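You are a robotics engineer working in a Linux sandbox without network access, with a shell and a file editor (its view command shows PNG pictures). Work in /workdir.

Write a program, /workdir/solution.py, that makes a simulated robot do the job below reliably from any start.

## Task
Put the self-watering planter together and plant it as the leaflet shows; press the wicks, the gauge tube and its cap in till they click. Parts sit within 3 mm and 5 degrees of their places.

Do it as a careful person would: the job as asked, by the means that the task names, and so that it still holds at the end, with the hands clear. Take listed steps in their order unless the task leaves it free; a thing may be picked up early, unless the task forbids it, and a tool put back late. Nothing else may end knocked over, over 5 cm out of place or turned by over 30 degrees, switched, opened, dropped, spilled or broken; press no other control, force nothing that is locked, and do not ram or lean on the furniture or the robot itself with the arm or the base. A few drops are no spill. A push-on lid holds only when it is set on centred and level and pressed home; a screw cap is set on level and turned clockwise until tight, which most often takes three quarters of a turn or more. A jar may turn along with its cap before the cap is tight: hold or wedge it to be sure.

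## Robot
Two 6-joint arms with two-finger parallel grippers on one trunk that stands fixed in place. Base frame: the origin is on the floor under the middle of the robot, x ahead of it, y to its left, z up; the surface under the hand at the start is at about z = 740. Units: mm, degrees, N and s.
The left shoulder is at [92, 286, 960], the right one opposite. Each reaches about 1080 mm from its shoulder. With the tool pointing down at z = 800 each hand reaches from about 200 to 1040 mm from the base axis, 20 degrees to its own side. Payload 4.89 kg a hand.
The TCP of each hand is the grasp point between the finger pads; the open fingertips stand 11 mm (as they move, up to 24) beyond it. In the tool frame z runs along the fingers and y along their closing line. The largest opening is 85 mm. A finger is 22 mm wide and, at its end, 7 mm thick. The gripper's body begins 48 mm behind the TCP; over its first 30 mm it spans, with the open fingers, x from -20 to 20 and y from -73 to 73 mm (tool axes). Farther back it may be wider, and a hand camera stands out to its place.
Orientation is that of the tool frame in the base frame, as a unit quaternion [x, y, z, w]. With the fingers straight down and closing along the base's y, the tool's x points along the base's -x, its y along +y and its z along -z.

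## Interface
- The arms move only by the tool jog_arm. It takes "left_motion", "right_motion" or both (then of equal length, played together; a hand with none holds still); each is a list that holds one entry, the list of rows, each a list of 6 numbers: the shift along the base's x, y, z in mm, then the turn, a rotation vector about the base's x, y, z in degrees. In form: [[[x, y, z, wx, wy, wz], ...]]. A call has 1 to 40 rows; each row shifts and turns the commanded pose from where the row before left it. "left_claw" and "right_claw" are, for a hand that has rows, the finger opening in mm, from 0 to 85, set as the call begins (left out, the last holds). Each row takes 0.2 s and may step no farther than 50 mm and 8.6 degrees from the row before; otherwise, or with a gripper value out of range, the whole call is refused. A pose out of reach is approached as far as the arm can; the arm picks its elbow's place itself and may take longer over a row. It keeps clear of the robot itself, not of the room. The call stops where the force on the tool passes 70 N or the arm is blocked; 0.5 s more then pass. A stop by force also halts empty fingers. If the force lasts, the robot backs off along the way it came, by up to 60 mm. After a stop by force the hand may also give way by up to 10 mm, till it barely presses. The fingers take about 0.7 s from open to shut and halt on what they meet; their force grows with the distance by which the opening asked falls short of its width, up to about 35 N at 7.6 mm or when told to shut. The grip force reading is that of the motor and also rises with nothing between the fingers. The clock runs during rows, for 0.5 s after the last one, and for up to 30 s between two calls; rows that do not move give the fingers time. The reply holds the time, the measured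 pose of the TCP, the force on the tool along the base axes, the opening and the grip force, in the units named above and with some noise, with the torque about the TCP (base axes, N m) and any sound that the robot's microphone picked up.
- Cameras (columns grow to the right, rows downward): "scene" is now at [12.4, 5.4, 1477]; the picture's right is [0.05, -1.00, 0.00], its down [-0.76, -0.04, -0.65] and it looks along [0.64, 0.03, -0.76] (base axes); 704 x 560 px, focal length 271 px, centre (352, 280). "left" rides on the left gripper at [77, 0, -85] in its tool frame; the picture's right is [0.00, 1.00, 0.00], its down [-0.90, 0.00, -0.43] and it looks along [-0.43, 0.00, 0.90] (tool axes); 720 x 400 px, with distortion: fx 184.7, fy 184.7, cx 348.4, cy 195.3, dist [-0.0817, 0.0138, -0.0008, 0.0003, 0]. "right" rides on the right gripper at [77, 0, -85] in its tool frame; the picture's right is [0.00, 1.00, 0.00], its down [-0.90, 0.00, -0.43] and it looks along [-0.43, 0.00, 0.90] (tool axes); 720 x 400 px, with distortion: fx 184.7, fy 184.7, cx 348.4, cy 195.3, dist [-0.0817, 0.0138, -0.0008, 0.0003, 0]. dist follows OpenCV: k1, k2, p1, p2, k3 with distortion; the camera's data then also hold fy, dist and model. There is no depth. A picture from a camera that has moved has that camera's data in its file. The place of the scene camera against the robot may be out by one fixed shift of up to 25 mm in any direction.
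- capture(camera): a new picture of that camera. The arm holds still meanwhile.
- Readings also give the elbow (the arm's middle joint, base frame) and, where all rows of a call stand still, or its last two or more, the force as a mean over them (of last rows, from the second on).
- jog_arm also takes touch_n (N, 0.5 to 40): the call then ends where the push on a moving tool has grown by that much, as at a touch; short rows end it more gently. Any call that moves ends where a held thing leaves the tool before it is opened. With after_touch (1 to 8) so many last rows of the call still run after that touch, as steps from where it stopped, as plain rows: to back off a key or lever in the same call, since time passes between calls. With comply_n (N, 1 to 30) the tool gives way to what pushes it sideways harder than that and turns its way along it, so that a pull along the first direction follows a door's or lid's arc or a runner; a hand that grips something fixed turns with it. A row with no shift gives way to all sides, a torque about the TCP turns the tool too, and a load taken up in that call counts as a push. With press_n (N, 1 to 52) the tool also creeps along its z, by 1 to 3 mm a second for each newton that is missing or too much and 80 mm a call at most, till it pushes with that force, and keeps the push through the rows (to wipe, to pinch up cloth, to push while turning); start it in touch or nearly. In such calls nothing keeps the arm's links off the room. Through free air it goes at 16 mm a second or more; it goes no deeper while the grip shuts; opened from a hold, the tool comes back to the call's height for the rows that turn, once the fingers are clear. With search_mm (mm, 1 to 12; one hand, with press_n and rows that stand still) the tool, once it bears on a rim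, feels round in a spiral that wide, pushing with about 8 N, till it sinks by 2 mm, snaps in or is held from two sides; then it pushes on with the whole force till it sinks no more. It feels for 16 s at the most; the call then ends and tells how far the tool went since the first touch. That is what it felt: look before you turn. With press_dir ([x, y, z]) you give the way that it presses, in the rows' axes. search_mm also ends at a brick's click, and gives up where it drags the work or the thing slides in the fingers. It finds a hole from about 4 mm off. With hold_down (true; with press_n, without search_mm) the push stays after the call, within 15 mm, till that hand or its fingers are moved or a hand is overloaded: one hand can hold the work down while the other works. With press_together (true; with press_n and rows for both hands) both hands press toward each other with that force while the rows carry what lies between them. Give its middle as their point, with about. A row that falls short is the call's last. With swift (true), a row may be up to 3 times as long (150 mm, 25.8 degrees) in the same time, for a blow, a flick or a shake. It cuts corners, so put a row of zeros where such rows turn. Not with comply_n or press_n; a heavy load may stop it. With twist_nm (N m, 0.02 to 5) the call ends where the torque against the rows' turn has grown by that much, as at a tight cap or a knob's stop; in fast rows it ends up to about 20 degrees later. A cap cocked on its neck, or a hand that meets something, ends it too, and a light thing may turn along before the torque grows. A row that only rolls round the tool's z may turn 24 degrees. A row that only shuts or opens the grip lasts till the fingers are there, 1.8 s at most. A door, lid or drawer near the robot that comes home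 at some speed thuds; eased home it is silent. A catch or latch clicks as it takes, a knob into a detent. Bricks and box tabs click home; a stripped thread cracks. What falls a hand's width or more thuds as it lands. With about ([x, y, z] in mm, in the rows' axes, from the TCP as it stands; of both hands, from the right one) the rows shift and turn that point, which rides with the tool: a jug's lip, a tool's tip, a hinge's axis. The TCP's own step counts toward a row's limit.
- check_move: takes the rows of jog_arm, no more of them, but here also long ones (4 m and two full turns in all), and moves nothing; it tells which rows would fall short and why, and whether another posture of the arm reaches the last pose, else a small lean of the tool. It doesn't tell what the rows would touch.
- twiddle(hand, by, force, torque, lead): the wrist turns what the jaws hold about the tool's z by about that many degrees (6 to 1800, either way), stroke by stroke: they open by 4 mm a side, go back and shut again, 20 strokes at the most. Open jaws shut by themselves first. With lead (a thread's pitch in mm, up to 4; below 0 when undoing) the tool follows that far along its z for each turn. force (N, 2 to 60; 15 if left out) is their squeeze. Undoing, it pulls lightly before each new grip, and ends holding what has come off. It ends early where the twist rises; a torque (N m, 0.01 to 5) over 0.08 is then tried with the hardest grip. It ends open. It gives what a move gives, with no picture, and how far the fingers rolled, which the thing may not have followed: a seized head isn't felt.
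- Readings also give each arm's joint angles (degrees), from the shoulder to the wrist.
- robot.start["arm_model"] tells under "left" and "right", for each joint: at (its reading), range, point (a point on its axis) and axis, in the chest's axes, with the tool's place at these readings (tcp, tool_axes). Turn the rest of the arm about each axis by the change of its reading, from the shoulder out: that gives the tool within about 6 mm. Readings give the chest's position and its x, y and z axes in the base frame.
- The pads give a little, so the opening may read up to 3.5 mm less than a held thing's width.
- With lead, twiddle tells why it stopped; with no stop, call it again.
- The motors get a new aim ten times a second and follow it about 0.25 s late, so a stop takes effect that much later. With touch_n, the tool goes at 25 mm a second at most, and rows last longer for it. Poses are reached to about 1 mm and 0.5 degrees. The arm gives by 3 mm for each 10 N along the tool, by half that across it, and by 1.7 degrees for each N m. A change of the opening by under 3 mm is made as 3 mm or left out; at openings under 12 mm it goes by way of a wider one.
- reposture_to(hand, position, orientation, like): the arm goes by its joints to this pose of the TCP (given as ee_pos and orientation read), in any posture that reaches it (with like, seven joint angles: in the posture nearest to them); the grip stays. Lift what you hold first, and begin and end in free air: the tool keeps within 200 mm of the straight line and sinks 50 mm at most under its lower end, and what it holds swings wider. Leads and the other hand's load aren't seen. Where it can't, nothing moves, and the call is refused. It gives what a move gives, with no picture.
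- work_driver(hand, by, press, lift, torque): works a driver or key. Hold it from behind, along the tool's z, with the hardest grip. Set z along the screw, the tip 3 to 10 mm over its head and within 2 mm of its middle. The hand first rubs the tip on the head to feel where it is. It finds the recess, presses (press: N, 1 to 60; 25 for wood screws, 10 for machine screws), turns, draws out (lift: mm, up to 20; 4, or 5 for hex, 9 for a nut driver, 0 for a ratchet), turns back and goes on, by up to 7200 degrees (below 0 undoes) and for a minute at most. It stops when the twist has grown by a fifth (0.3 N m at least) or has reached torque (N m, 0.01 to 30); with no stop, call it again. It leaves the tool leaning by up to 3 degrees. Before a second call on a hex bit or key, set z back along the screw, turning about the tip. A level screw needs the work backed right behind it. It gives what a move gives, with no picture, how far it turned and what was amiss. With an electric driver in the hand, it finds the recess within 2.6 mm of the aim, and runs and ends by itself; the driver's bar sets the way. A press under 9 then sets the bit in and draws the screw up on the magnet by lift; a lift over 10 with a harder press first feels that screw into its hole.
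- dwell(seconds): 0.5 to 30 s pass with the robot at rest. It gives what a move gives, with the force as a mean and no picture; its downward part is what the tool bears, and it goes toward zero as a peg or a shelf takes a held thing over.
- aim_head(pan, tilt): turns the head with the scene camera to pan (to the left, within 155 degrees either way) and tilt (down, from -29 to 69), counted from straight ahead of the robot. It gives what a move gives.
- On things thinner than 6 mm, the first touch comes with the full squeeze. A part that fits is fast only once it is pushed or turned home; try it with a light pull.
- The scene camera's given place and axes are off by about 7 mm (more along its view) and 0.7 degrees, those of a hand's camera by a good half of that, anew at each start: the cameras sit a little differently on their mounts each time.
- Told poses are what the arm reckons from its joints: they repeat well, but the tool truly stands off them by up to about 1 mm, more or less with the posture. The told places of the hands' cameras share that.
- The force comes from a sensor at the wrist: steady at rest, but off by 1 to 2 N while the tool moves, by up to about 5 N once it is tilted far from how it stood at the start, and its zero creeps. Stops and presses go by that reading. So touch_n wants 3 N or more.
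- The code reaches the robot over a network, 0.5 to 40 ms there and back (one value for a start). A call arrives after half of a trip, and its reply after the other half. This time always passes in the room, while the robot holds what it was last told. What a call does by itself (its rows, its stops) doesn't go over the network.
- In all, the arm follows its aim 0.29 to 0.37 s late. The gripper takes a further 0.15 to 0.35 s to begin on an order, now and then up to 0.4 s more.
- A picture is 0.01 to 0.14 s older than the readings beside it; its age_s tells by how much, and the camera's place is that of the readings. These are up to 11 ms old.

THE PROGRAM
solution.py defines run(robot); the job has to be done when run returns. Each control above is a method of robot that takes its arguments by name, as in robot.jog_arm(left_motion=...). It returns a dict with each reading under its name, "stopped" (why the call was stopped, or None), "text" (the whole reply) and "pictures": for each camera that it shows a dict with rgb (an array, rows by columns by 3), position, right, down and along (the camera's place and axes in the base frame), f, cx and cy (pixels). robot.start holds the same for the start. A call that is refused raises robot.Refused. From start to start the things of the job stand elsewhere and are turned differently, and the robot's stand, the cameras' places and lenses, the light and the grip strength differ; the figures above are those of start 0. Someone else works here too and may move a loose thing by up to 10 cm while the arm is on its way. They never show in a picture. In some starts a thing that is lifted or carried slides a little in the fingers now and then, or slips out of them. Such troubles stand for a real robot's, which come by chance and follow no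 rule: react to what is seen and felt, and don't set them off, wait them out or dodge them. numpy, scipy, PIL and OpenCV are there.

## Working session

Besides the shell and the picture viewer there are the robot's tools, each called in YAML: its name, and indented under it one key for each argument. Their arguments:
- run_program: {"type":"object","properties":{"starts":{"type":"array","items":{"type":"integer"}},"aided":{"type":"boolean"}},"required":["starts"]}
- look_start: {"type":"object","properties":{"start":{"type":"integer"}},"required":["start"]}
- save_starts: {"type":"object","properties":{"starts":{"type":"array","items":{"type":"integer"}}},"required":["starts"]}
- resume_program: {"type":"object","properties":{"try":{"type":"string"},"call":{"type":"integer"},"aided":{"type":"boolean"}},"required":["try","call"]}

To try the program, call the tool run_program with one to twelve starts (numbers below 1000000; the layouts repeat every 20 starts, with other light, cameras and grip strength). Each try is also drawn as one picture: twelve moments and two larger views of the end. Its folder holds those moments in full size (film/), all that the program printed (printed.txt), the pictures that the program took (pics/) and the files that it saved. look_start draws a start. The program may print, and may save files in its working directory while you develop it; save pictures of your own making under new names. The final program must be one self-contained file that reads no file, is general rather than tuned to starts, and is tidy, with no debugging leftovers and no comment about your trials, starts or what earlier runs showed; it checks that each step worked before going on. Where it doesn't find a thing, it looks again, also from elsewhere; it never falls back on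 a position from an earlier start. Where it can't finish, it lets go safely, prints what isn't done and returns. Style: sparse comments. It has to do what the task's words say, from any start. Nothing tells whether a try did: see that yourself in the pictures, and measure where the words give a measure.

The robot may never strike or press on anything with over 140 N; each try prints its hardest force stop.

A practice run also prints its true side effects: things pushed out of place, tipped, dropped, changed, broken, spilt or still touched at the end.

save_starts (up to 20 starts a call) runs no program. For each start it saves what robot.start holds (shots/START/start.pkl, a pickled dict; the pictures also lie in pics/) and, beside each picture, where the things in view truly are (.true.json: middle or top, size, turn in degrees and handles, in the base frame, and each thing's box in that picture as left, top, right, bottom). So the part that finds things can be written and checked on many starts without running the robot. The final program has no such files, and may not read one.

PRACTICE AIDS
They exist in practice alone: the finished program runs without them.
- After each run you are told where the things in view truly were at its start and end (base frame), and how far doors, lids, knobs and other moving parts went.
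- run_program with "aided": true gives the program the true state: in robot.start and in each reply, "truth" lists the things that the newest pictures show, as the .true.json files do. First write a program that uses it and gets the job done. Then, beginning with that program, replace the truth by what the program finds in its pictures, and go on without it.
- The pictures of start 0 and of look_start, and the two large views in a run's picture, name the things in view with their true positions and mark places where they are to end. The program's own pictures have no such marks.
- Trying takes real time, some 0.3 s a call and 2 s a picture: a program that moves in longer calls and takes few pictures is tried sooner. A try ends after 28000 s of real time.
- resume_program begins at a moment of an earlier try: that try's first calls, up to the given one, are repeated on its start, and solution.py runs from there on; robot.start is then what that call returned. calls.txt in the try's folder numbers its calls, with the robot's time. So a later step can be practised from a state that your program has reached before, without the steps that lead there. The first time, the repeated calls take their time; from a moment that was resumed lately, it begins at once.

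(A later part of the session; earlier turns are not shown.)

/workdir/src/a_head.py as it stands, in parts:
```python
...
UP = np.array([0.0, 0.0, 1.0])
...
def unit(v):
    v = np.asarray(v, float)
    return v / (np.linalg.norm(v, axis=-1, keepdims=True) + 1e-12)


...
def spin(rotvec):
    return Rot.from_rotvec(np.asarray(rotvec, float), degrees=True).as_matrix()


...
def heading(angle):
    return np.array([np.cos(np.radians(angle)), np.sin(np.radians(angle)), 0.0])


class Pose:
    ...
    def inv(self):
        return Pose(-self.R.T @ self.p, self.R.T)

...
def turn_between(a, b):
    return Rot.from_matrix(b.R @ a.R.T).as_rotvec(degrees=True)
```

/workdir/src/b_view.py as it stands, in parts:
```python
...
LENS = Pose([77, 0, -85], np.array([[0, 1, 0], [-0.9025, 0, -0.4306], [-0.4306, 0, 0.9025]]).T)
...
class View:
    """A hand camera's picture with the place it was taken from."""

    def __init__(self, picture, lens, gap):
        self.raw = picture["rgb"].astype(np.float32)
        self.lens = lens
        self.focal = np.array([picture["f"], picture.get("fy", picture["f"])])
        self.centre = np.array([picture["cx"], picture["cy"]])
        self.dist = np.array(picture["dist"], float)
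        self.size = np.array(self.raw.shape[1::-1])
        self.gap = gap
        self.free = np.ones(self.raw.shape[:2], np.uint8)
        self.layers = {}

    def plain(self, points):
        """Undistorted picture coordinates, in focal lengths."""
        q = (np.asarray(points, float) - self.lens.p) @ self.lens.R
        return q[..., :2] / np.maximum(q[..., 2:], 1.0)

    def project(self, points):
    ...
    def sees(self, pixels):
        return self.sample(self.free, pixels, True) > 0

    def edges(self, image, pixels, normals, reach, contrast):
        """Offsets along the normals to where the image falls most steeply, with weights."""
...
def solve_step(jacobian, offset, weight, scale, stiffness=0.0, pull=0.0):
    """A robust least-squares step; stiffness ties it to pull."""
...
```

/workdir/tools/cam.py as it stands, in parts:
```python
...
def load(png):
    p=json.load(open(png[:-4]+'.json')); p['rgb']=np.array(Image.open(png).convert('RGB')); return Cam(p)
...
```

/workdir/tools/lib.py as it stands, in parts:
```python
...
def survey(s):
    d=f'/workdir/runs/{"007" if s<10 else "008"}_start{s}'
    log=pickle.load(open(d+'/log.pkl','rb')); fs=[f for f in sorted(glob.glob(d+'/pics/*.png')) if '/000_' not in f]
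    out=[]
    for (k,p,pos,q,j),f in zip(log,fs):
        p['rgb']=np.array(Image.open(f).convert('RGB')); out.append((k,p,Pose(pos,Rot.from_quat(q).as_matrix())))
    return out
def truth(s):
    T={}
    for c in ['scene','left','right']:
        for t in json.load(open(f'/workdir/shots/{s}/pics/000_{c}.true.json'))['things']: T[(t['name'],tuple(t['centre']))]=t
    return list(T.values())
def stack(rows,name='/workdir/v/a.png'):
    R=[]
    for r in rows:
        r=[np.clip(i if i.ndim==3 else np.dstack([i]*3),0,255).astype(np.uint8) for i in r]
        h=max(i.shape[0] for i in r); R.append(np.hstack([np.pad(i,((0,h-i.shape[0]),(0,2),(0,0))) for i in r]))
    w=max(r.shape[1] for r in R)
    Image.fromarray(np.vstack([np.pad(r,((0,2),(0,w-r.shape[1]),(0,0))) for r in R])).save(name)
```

View /workdir/v/a.png

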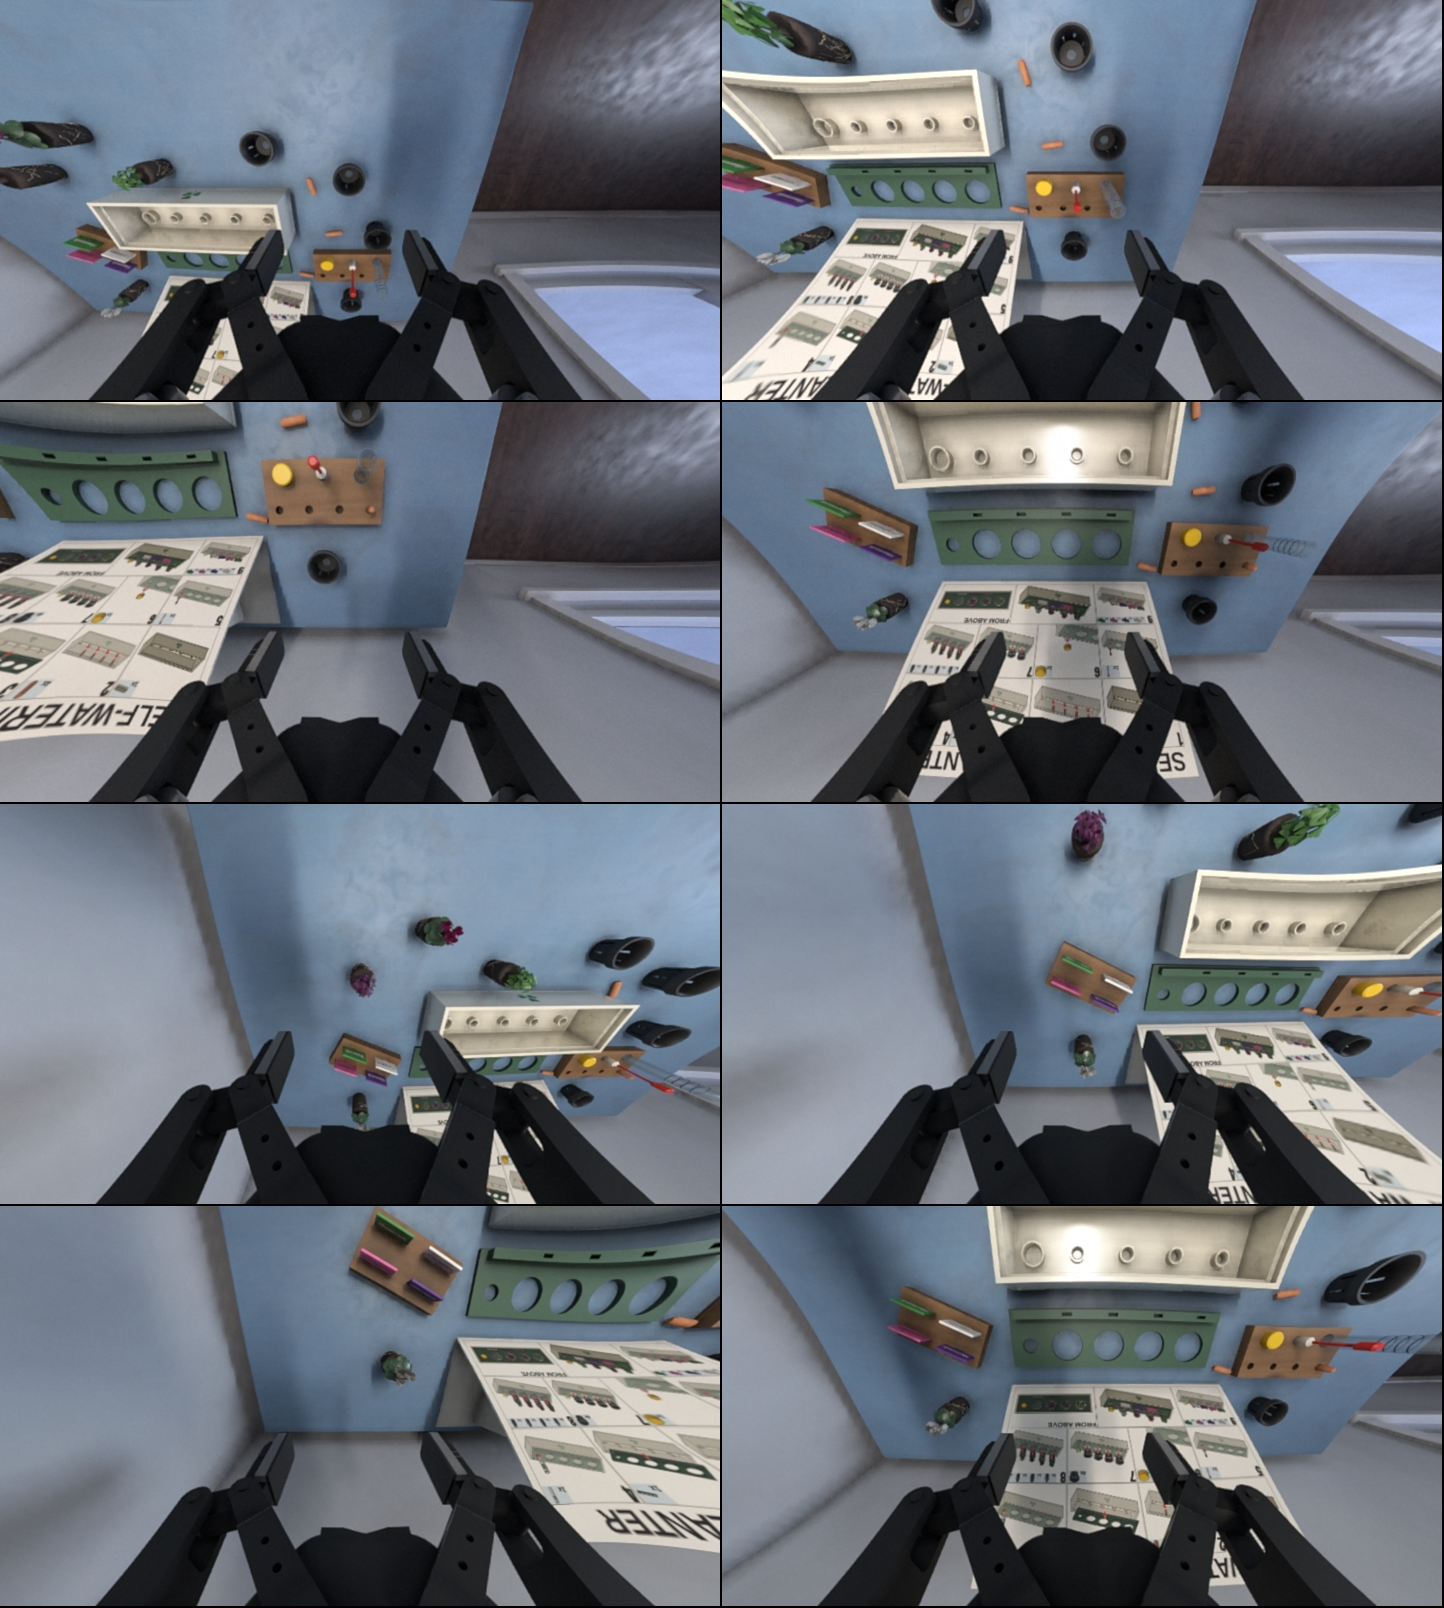

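```bash
cd /workdir; cat > /tmp/a.py <<'E'
exec(open('/workdir/tools/lib.py').read())
data=pickle.load(open('v/gripdata.pkl','rb')); X=pickle.load(open('v/gripX.pkl','rb'))
A=np.array([d[1] for d in data]);B=np.array([d[2] for d in data])
for n,Y in (('told',A),('tcp',B),('fit',X)):
    print(n,Y[0::2].mean(0),Y[1::2].mean(0))
for n,Y in (('told',A),('tcp',B)):
    print('fit-',n,(X-Y)[0::2].mean(0),(X-Y)[1::2].mean(0),(X-Y)[0::2].std(0),(X-Y)[1::2].std(0))
for s in (0,9):
  for k,p,T in survey(s):
    print(k,T.inv()(p['position'])-LENS.p, turn_between(Pose(R=T.R@LENS.R),Pose(R=np.array([p['right'],p['down'],p['along']]).T)),p['age_s'] if 'age_s' in p else '')
E
python /tmp/a.py
```

```text
told [ 1.55  0.48 -2.13 -0.17 -0.06 -0.08] [-0.12 -0.14  0.29 -0.13 -0.09 -0.01]
tcp [ 1.57  0.45 -1.63 -0.17 -0.07 -0.08] [-0.   -0.3   0.7  -0.14 -0.1  -0.01]
fit [ 0.72  0.3  -1.26 -0.19  0.08 -0.08] [-0.87 -0.14  0.31 -0.12 -0.03  0.04]
fit- told [-0.83 -0.18  0.87 -0.02  0.15  0.  ] [-0.75  0.    0.03  0.01  0.05  0.05] [0.38 0.47 0.79 0.07 0.05 0.07] [0.63 0.48 0.98 0.08 0.13 0.1 ]
fit- tcp [-0.84 -0.15  0.37 -0.02  0.15 -0.01] [-0.87  0.17 -0.39  0.02  0.07  0.05] [0.4  0.51 0.67 0.07 0.05 0.06] [0.57 0.37 0.85 0.07 0.11 0.09]
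left [0.   0.25 0.8 ] [0.06 0.01 0.  ] 0.115
left [0.   0.35 0.5 ] [ 0.05 -0.   -0.  ] 0.104
left [0.4  0.35 0.4 ] [ 0.06 -0.01 -0.01] 0.125
left [ 0.2  -0.05  0.3 ] [ 0.08 -0.01  0.01] 0.111
left [-0.03 -0.84  0.98] [ 0.07 -0.03  0.02] 0.117
left [0.16 0.25 0.42] [ 0.08  0.   -0.09] 0.134
left [-0.6   0.38  0.8 ] [ 0.09  0.01 -0.07] 0.117
left [0.19 0.09 0.43] [ 0.15 -0.02 -0.04] 0.133
right [-0.14  0.91 -0.41] [ 0.14  0.03 -0.04] 0.111
right [-0.23  0.32 -0.81] [ 0.13  0.03 -0.02] 0.122
right [-0.34  0.71 -0.51] [ 0.13  0.04 -0.05] 0.11
right [ 0.06  0.82 -0.31] [ 0.12  0.04 -0.03] 0.13
right [-0.88  0.15 -0.24] [ 0.18 -0.1   0.04] 0.123
right [-0.32  0.8  -0.55] [-0.   -0.03 -0.05] 0.106
right [ 0.6  -0.16 -0.32] [ 0.05  0.01 -0.05] 0.112
right [ 0.19  0.74 -0.57] [ 0.16 -0.02 -0.09] 0.128
left [-0.2   0.45  1.7 ] [-0.02  0.08  0.08] 0.04
left [-0.3   0.25  1.5 ] [-0.02  0.07  0.08] 0.037
left [-0.5   0.35  1.7 ] [-0.01  0.07  0.09] 0.035
left [-0.3   0.55  1.7 ] [-0.01  0.08  0.1 ] 0.035
left [-0.23 -0.6   1.68] [-0.   -0.07  0.03] 0.039
left [-0.36  0.49  1.29] [ 0.02 -0.05  0.  ] 0.034
left [-0.78  0.67  1.51] [-0.   -0.06 -0.04] 0.038
left [-0.07  0.32  1.74] [ 0.08 -0.01  0.  ] 0.033
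right [-0.4  0.9 -0.6] [-0.01  0.01  0.02] 0.051
right [-0.3  0.8 -0.2] [0.   0.03 0.01] 0.039
right [-0.1  0.7 -0.5] [-0.    0.01  0.  ] 0.036
right [ 0.   0.9 -0.3] [ 0.01  0.02 -0.  ] 0.027
right [-0.92 -0.04 -0.61] [ 0.03 -0.01  0.04] 0.041
right [-0.74  0.52 -0.46] [0.01 0.04 0.08] 0.045
right [ 0.44  0.1  -0.48] [-0.03  0.06  0.09] 0.04
right [-0.23  0.67 -0.45] [0.02 0.05 0.05] 0.044
```

```bash
cd /workdir; cat > /tmp/a.py <<'E'
exec(open('/workdir/tools/lib.py').read())
ims=[]
for s in range(20):
    S=survey(s); out=[]
    for k,p,T in S:
        a=p['rgb'][:220].reshape(-1,3).astype(float); m=(a[:,2]>1.25*a[:,0])&(a[:,2]>60)
        out.append(np.median(a[m],0))
    out=np.array(out); print(s,out[:8].mean(0).round(),out[:8,2].round(),out[8:].mean(0).round(),out[8:,2].round())
    ims.append(S[3 if s%2 else 11][1]['rgb'][:260,120:600])
stack([ims[i:i+3] for i in range(0,18,3)])
E
python /tmp/a.py; python - <<'E'
import re
txt=open('/workdir/v/truth.txt').read().split('== ')[1:]
import numpy as np
for t in txt:
    L=t.split('\n'); l=[x for x in L if 'trough' in x][0]; n=[float(v) for v in re.findall(r'-?\d+\.?\d*',l)]
    c=np.array(n[:2]); a=np.radians(n[6]); u=np.array([np.cos(a),np.sin(a)]); v=np.array([-u[1],u[0]])
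    P=[c+u*x+v*12 for x in (-139,-65,9,83,149)]
    print(L[0].split()[0],c,n[6],'L',[int(np.linalg.norm(p-[60,420])) for p in P],'R',[int(np.linalg.norm(p-[60,-420])) for p in P])
E
```

```text
0 [104. 121. 140.] [144. 140. 133. 119. 160. 135. 151. 138.] [104. 121. 139.] [154. 141. 135. 120. 141. 130. 162. 129.]
1 [111. 140. 165.] [177. 176. 147. 157. 145. 190. 171. 160.] [107. 127. 147.] [175. 149. 142. 150. 130. 133. 149. 150.]
2 [ 98. 120. 137.] [142. 132. 110. 133. 142. 126. 150. 160.] [ 94. 114. 129.] [148. 136. 117. 112. 120. 114. 149. 134.]
3 [112. 130. 147.] [141. 153. 135. 143. 155. 147. 163. 141.] [104. 122. 141.] [160. 145. 125. 130. 123. 133. 161. 151.]
4 [110. 133. 153.] [164. 136. 148. 146. 146. 157. 163. 165.] [102. 120. 140.] [161. 133. 140. 119. 141. 135. 149. 138.]
5 [ 99. 115. 128.] [154. 118. 111. 126. 122. 127. 141. 126.] [ 92. 106. 116.] [109. 123.  77. 122. 131. 139. 114. 114.]
6 [ 90. 110. 122.] [131. 131. 111. 117. 122. 121. 125. 119.] [ 99. 124. 142.] [162. 137. 131. 139. 125. 144. 148. 150.]
7 [121. 145. 166.] [173. 156. 146. 156. 169. 167. 190. 170.] [126. 149. 170.] [182. 165. 158. 156. 174. 164. 188. 174.]
8 [124. 153. 176.] [195. 180. 154. 165. 165. 178. 194. 177.] [122. 153. 179.] [192. 197. 147. 168. 189. 163. 192. 182.]
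9 [112. 133. 157.] [164. 165. 138. 139. 164. 141. 179. 166.] [114. 136. 158.] [175. 154. 139. 133. 139. 140. 214. 170.]
10 [108. 124. 138.] [157. 139. 127. 134. 127. 140. 139. 141.] [ 98. 121. 142.] [160. 139. 130. 123. 136. 131. 160. 155.]
11 [110. 131. 159.] [177. 152. 147. 150. 145. 147. 182. 170.] [100. 115. 133.] [158. 131. 117. 116. 122. 127. 155. 140.]
12 [125. 150. 172.] [194. 172. 159. 156. 157. 173. 178. 183.] [126. 152. 178.] [201. 180. 169. 157. 191. 158. 193. 179.]
13 [122. 145. 168.] [199. 169. 150. 157. 157. 159. 180. 173.] [120. 138. 156.] [147. 146. 155. 149. 159. 159. 162. 175.]
14 [102. 118. 131.] [129. 124. 124. 132. 131. 147. 124. 134.] [102. 120. 136.] [164. 135. 127. 132. 112. 127. 148. 143.]
15 [ 95. 110. 126.] [134. 125. 112. 114. 131. 127. 131. 134.] [103. 119. 136.] [165. 142. 119. 128. 115. 130. 138. 155.]
16 [111. 132. 153.] [164. 165. 134. 145. 146. 148. 169. 151.] [136. 163. 187.] [186. 186. 170. 182. 183. 182. 232. 174.]
17 [119. 143. 168.] [184. 165. 152. 146. 159. 160. 208. 171.] [116. 136. 159.] [176. 169. 140. 145. 139. 160. 178. 167.]
18 [113. 134. 155.] [174. 169. 155. 135. 145. 154. 151. 160.] [110. 127. 143.] [129. 141. 131. 147. 153. 151. 147. 144.]
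19 [112. 132. 144.] [143. 148. 130. 144. 134. 151. 147. 158.] [115. 144. 163.] [187. 159. 168. 168. 142. 147. 159. 173.]
0 [645.  70.] -90.0 L [633, 661, 696, 737, 778] R [867, 815, 766, 722, 687]
1 [579.  26.] 138.0 L [789, 715, 641, 567, 502] R [704, 683, 671, 666, 669]
2 [607.  91.] 94.0 L [718, 668, 623, 584, 555] R [659, 699, 745, 794, 842]
3 [470. -12.] -133.0 L [615, 607, 608, 618, 634] R [717, 643, 570, 496, 430]
4 [464. 145.] 179.0 L [615, 550, 487, 429, 381] R [773, 724, 679, 640, 611]
5 [658. -10.] -89.0 L [673, 709, 751, 798, 842] R [818, 772, 730, 693, 665]
6 [514. -45.] 171.0 L [772, 709, 650, 593, 546] R [681, 625, 573, 527, 492]
7 [651.  45.] -87.0 L [640, 674, 714, 760, 804] R [848, 800, 756, 717, 688]
8 [702.  22.] -92.0 L [708, 736, 770, 809, 848] R [878, 829, 783, 743, 711]
9 [595.  20.] -90.0 L [606, 641, 683, 729, 774] R [796, 744, 696, 653, 619]
10 [594. -62.] 94.0 L [817, 759, 704, 653, 611] R [574, 602, 637, 678, 719]
11 [595.  20.] -90.0 L [606, 641, 683, 729, 774] R [796, 744, 696, 653, 619]
12 [461.  96.] -27.0 L [377, 449, 522, 594, 660] R [654, 656, 667, 685, 708]
13 [645.  20.] -90.0 L [651, 684, 723, 767, 811] R [831, 781, 736, 695, 664]
14 [678.  32.] 92.0 L [806, 758, 714, 676, 646] R [686, 720, 760, 805, 849]
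15 [703.  51.] -93.0 L [701, 725, 756, 792, 829] R [899, 848, 800, 757, 722]
16 [695.  20.] -90.0 L [697, 728, 765, 807, 848] R [868, 820, 777, 738, 709]
17 [602.  22.] -87.0 L [604, 643, 687, 736, 783] R [798, 748, 703, 664, 633]
18 [ 512. -113.] -5.0 L [598, 645, 696, 752, 804] R [456, 506, 560, 619, 674]
19 [576. -40.] -174.0 L [799, 744, 694, 648, 611] R [758, 692, 627, 564, 510]
```

View /workdir/v/a.png

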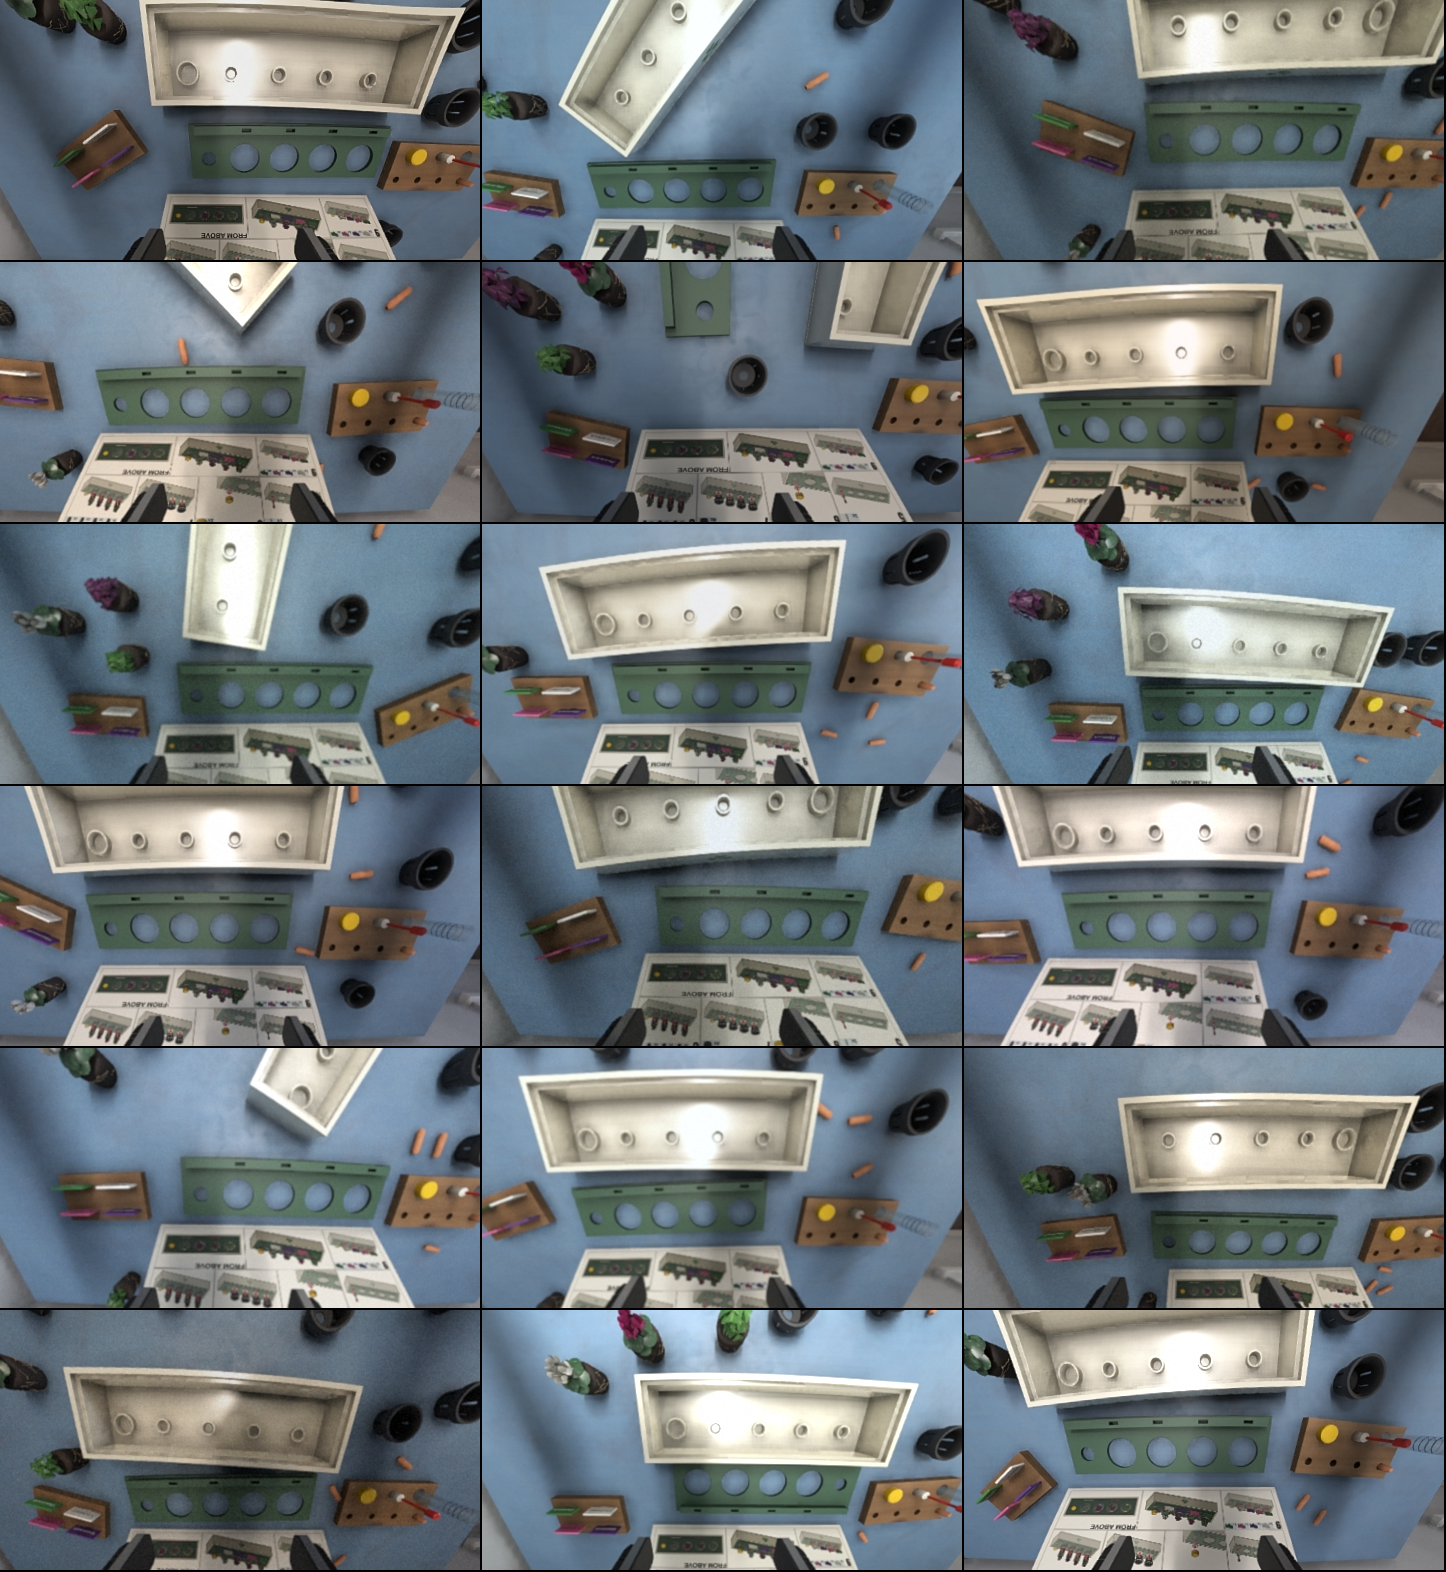

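```bash
cd /workdir
python - <<'E'
import re
s=open('/workdir/src/b_view.py').read()
s=s.replace('''    def __init__(self, picture, lens, gap):
        self.raw = picture["rgb"].astype(np.float32)
        self.lens = lens
''','''    def __init__(self, picture, lens, gap, white=1.0):
        self.raw = picture["rgb"].astype(np.float32)
        self.white = white
        self.lens = lens
''')
s=s.replace('''    def plain(self, points):''','''    def layer(self, mix):
        """A blend of the colour channels, each scaled so that the table reads 1."""
        if mix not in self.layers:
            self.layers[mix] = (self.raw / self.white @ np.array(mix)).astype(np.float32)
        return self.layers[mix]

    def plain(self, points):''')
open('/workdir/src/b_view.py','w').write(s)
E
cat > src/c_fit.py <<'E'


# ---------------------------------------------------------------- matching outlines

def ring(radius, z=0.0, x=0.0, y=0.0, count=32):
    return np.array([heading(a) * radius + [x, y, z] for a in np.arange(count) * 360 / count])


def oblong(length, width, z=0.0, x=0.0, y=0.0):
    return np.array([[-1, -1, 0], [1, -1, 0], [1, 1, 0], [-1, 1, 0]]) * [length / 2, width / 2, 0] + [x, y, z]


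def turned_solid(*profile, x=0.0, y=0.0):
    return np.vstack([ring(radius, z, x, y) for radius, z in profile])


def trace(starts, ends, spacing):
    """Points spread along straight pieces, and their directions."""
    counts = np.maximum(np.linalg.norm(ends - starts, axis=1) / spacing, 1).astype(int)
    piece = np.repeat(np.arange(len(counts)), counts)
    share = np.concatenate([(np.arange(n) + 0.5) / n for n in counts])
    span = (ends - starts)[piece]
    return starts[piece] + span * share[:, None], unit(span)


class Lines:
    """Edges of a thing; seen along each, the mix is higher on the left."""

    def __init__(self, starts, ends, mix, contrast, spacing=4.0):
        self.points, self.along = trace(np.array(starts, float), np.array(ends, float), spacing)
        self.mix, self.contrast = mix, contrast

    def outline(self, view, pose):
        return self.points, self.along


class Face(Lines):
    """The border of a level face. Where its side wall shows, the wall's foot stands in,
    or nothing if there is no depth; hidden=True keeps only the other stretches."""

    def __init__(self, corners, mix, contrast, depth=0.0, only=None, spacing=4.0):
        super().__init__(corners, np.roll(corners, -1, 0), mix, contrast, spacing)
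        self.depth, self.only = depth, only

    def outline(self, view, pose):
        eye = pose.inv()(view.lens.p)
        facing = np.sum(np.cross(self.along, UP) * (eye - self.points), 1) > 0
        points = self.points - np.outer(facing * self.depth, UP)
        keep = slice(None) if self.only is None else facing == self.only
        return points[keep], self.along[keep]


class Solid:
    """The silhouette of a convex body, between two heights."""

    def __init__(self, cloud, mix, contrast, span=(-1e3, 1e3), spacing=2.0):
        self.cloud, self.mix, self.contrast, self.span, self.spacing = cloud, mix, contrast, span, spacing

    def outline(self, view, pose):
        flat_view = view.plain(pose(self.cloud)).astype(np.float32)
        hull = self.cloud[cv2.convexHull(flat_view, clockwise=True, returnPoints=False)[:, 0]]
        points, along = trace(hull, np.roll(hull, -1, 0), self.spacing)
        keep = (points[:, 2] >= self.span[0]) & (points[:, 2] <= self.span[1])
        return points[keep], along[keep]


def measure(parts, pose, view, reach):
    """Offsets of a thing's edges in a picture, their weights, and how a move changes them."""
    rows = [np.zeros((0, 8))]
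    for part in parts:
        points, along = part.outline(view, pose)
        world = pose(points)
        pixels = view.project(world)
        keep = view.sees(pixels) & (np.linalg.norm(view.plain(world), axis=1) < 2.0)
        if keep.any():
            world, pixels = world[keep], pixels[keep]
            slope = np.stack([view.project(world + 0.1 * axis) - pixels for axis in np.eye(3)], 2) * 10
            tangent = unit(np.einsum("nij,nj->ni", slope, along[keep] @ pose.R.T))
            normal = np.c_[-tangent[:, 1], tangent[:, 0]]
            offset, weight = view.edges(view.layer(part.mix), pixels, normal, reach, part.contrast)
            gain = np.einsum("nij,ni->nj", slope, normal)
            rows.append(np.c_[offset, weight, gain, np.radians(np.cross(world - pose.p, gain))])
    return np.vstack(rows)


LEVEL = (1e-3, 1e-3, 1e6, 1e8, 1e8, 1e-2)
ROUND = (1e-3, 1e-3, 1e6, 1e8, 1e8, 1e8)


def fit(parts, start, views, stiffness=LEVEL, reaches=(6, 4, 2.5, 2)):
    """The pose whose outline best matches the views, and the share of it that is borne out.
    stiffness ties the shifts and turns, in the thing's own axes, to the start."""
    pose = start
    for reach in reaches:
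        rows = np.vstack([measure(parts, pose, view, reach) for view in views])
        if len(rows) < 8:
            return start, 0.0
        jacobian = np.c_[rows[:, 2:5] @ pose.R, rows[:, 5:] @ pose.R]
        back = np.r_[(start.p - pose.p) @ pose.R, turn_between(pose, start) @ pose.R]
        step = solve_step(jacobian, rows[:, 0], rows[:, 1], 0.35 * reach, stiffness, back)
        pose = pose * Pose(step[:3], spin(step[3:]))
    return pose, float(np.mean(rows[:, 1] * (abs(rows[:, 0] - jacobian @ step) < 1.2)))
E
cat > tools/gripfit3.py <<'E'
exec(open('/workdir/tools/lib.py').read())
data=pickle.load(open('v/gripdata.pkl','rb')); X=pickle.load(open('v/gripX.pkl','rb'))
pic=dict(f=184.7,cx=348.4,cy=195.3,dist=[-0.0817,0.0138,-0.0008,0.0003,0])
def mount(x): return LENS*Pose(x[:3],spin(x[3:]))
S=np.array([[[13.5,-68.6,-65],[13.5,-71.7,-43.5]],[[-13.5,-62.8,-41.7],[-13.5,-60,-60]],[[19.5,-29.5,-66.1],[19.5,-37.6,-56.4]],[[19.5,-30.1,-48.2],[19.5,-21.6,-57.9]],
 [[-11,-42.5,7.3],[-11,-42.6,-23.2]],[[8.5,-47.6,10.3],[8.5,-43.6,10.3]],[[7,-55.1,-21.2],[7,-54.3,-2.5]],[[11,-13.,-49],[11,-8.3,-49]],[[7,-65,-33.],[7,-60.5,-31.3]],[[6,-42.6,11],[-8,-42.6,11]]])
ims=[]
for i in (0,):
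    g=data[i][0]; v=View(dict(pic,rgb=np.dstack([g]*3)),mount(X[i]),85); k=4
    im=cv2.resize((255*(v.raw/255)**.6).astype(np.uint8),None,fx=k,fy=k,interpolation=cv2.INTER_CUBIC)
    for j,(a,b) in enumerate(S):
      for m in (1,-1):
        p,q=(v.project(np.array([a,b])*[1,m,1])*k+1.5).round().astype(int)
        cv2.arrowedLine(im,tuple(p),tuple(q),(255,0,0),1,tipLength=.15); cv2.putText(im,str(j),tuple((p+q)//2+4),0,.5,(255,255,0))
    ims.append([im[200*k:,70*k:420*k]])
stack(ims)
E
python tools/gripfit3.py; python - <<'E'
import pickle
l=pickle.load(open('/workdir/runs/007_start0/log.pkl','rb')); print(l[4])
E
```

```text
('left', {'position': array([ 619.1,  175.6, 1064.7]), 'right': array([1.    , 0.0032, 0.0034]), 'down': array([ 0.0014, -0.9018,  0.432 ]), 'along': array([ 0.0044, -0.432 , -0.9018]), 'f': 184.7, 'cx': 348.4, 'cy': 195.3, 'fy': 184.7, 'dist': array([-0.0817,  0.0138, -0.0008,  0.0003,  0.    ]), 'model': 'radial', 'age_s': 0.117}, [620.4, 98.4, 980.9], [0.706, 0.708, 0.0, 0.002], [17.8, 22.3, 0.0, 87.2, 109.7, 89.9, -71.9])
```

View /workdir/v/a.png

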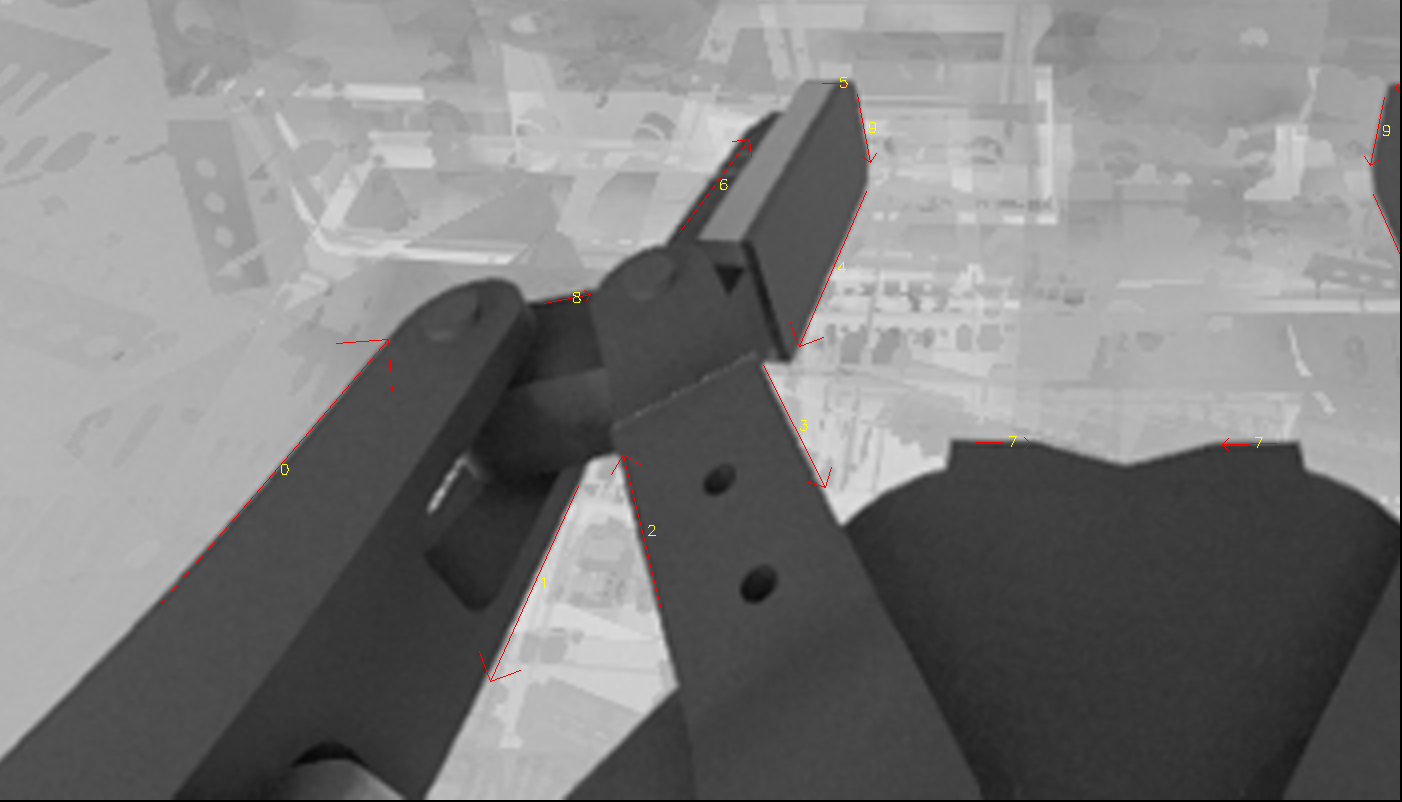

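```bash
cd /workdir; cat > /tmp/a.py <<'E'
exec(open('tools/geo.py').read())
ims=[L(n).rgb for n in (40,42,45,33,35,38)]
for n in (40,42,45,33,35,38): print(n,L(n).pos)
stack([ims[0:2],ims[2:4],ims[4:6]])
E
python /tmp/a.py
```

```text
40 [562.66 135.86 960.94]
42 [560.6   15.86 960.56]
45 [ 560.26 -103.04  960.77]
33 [ 690.86 -104.44  922.03]
35 [690.26  16.76 920.26]
38 [690.7  135.56 921.56]
```

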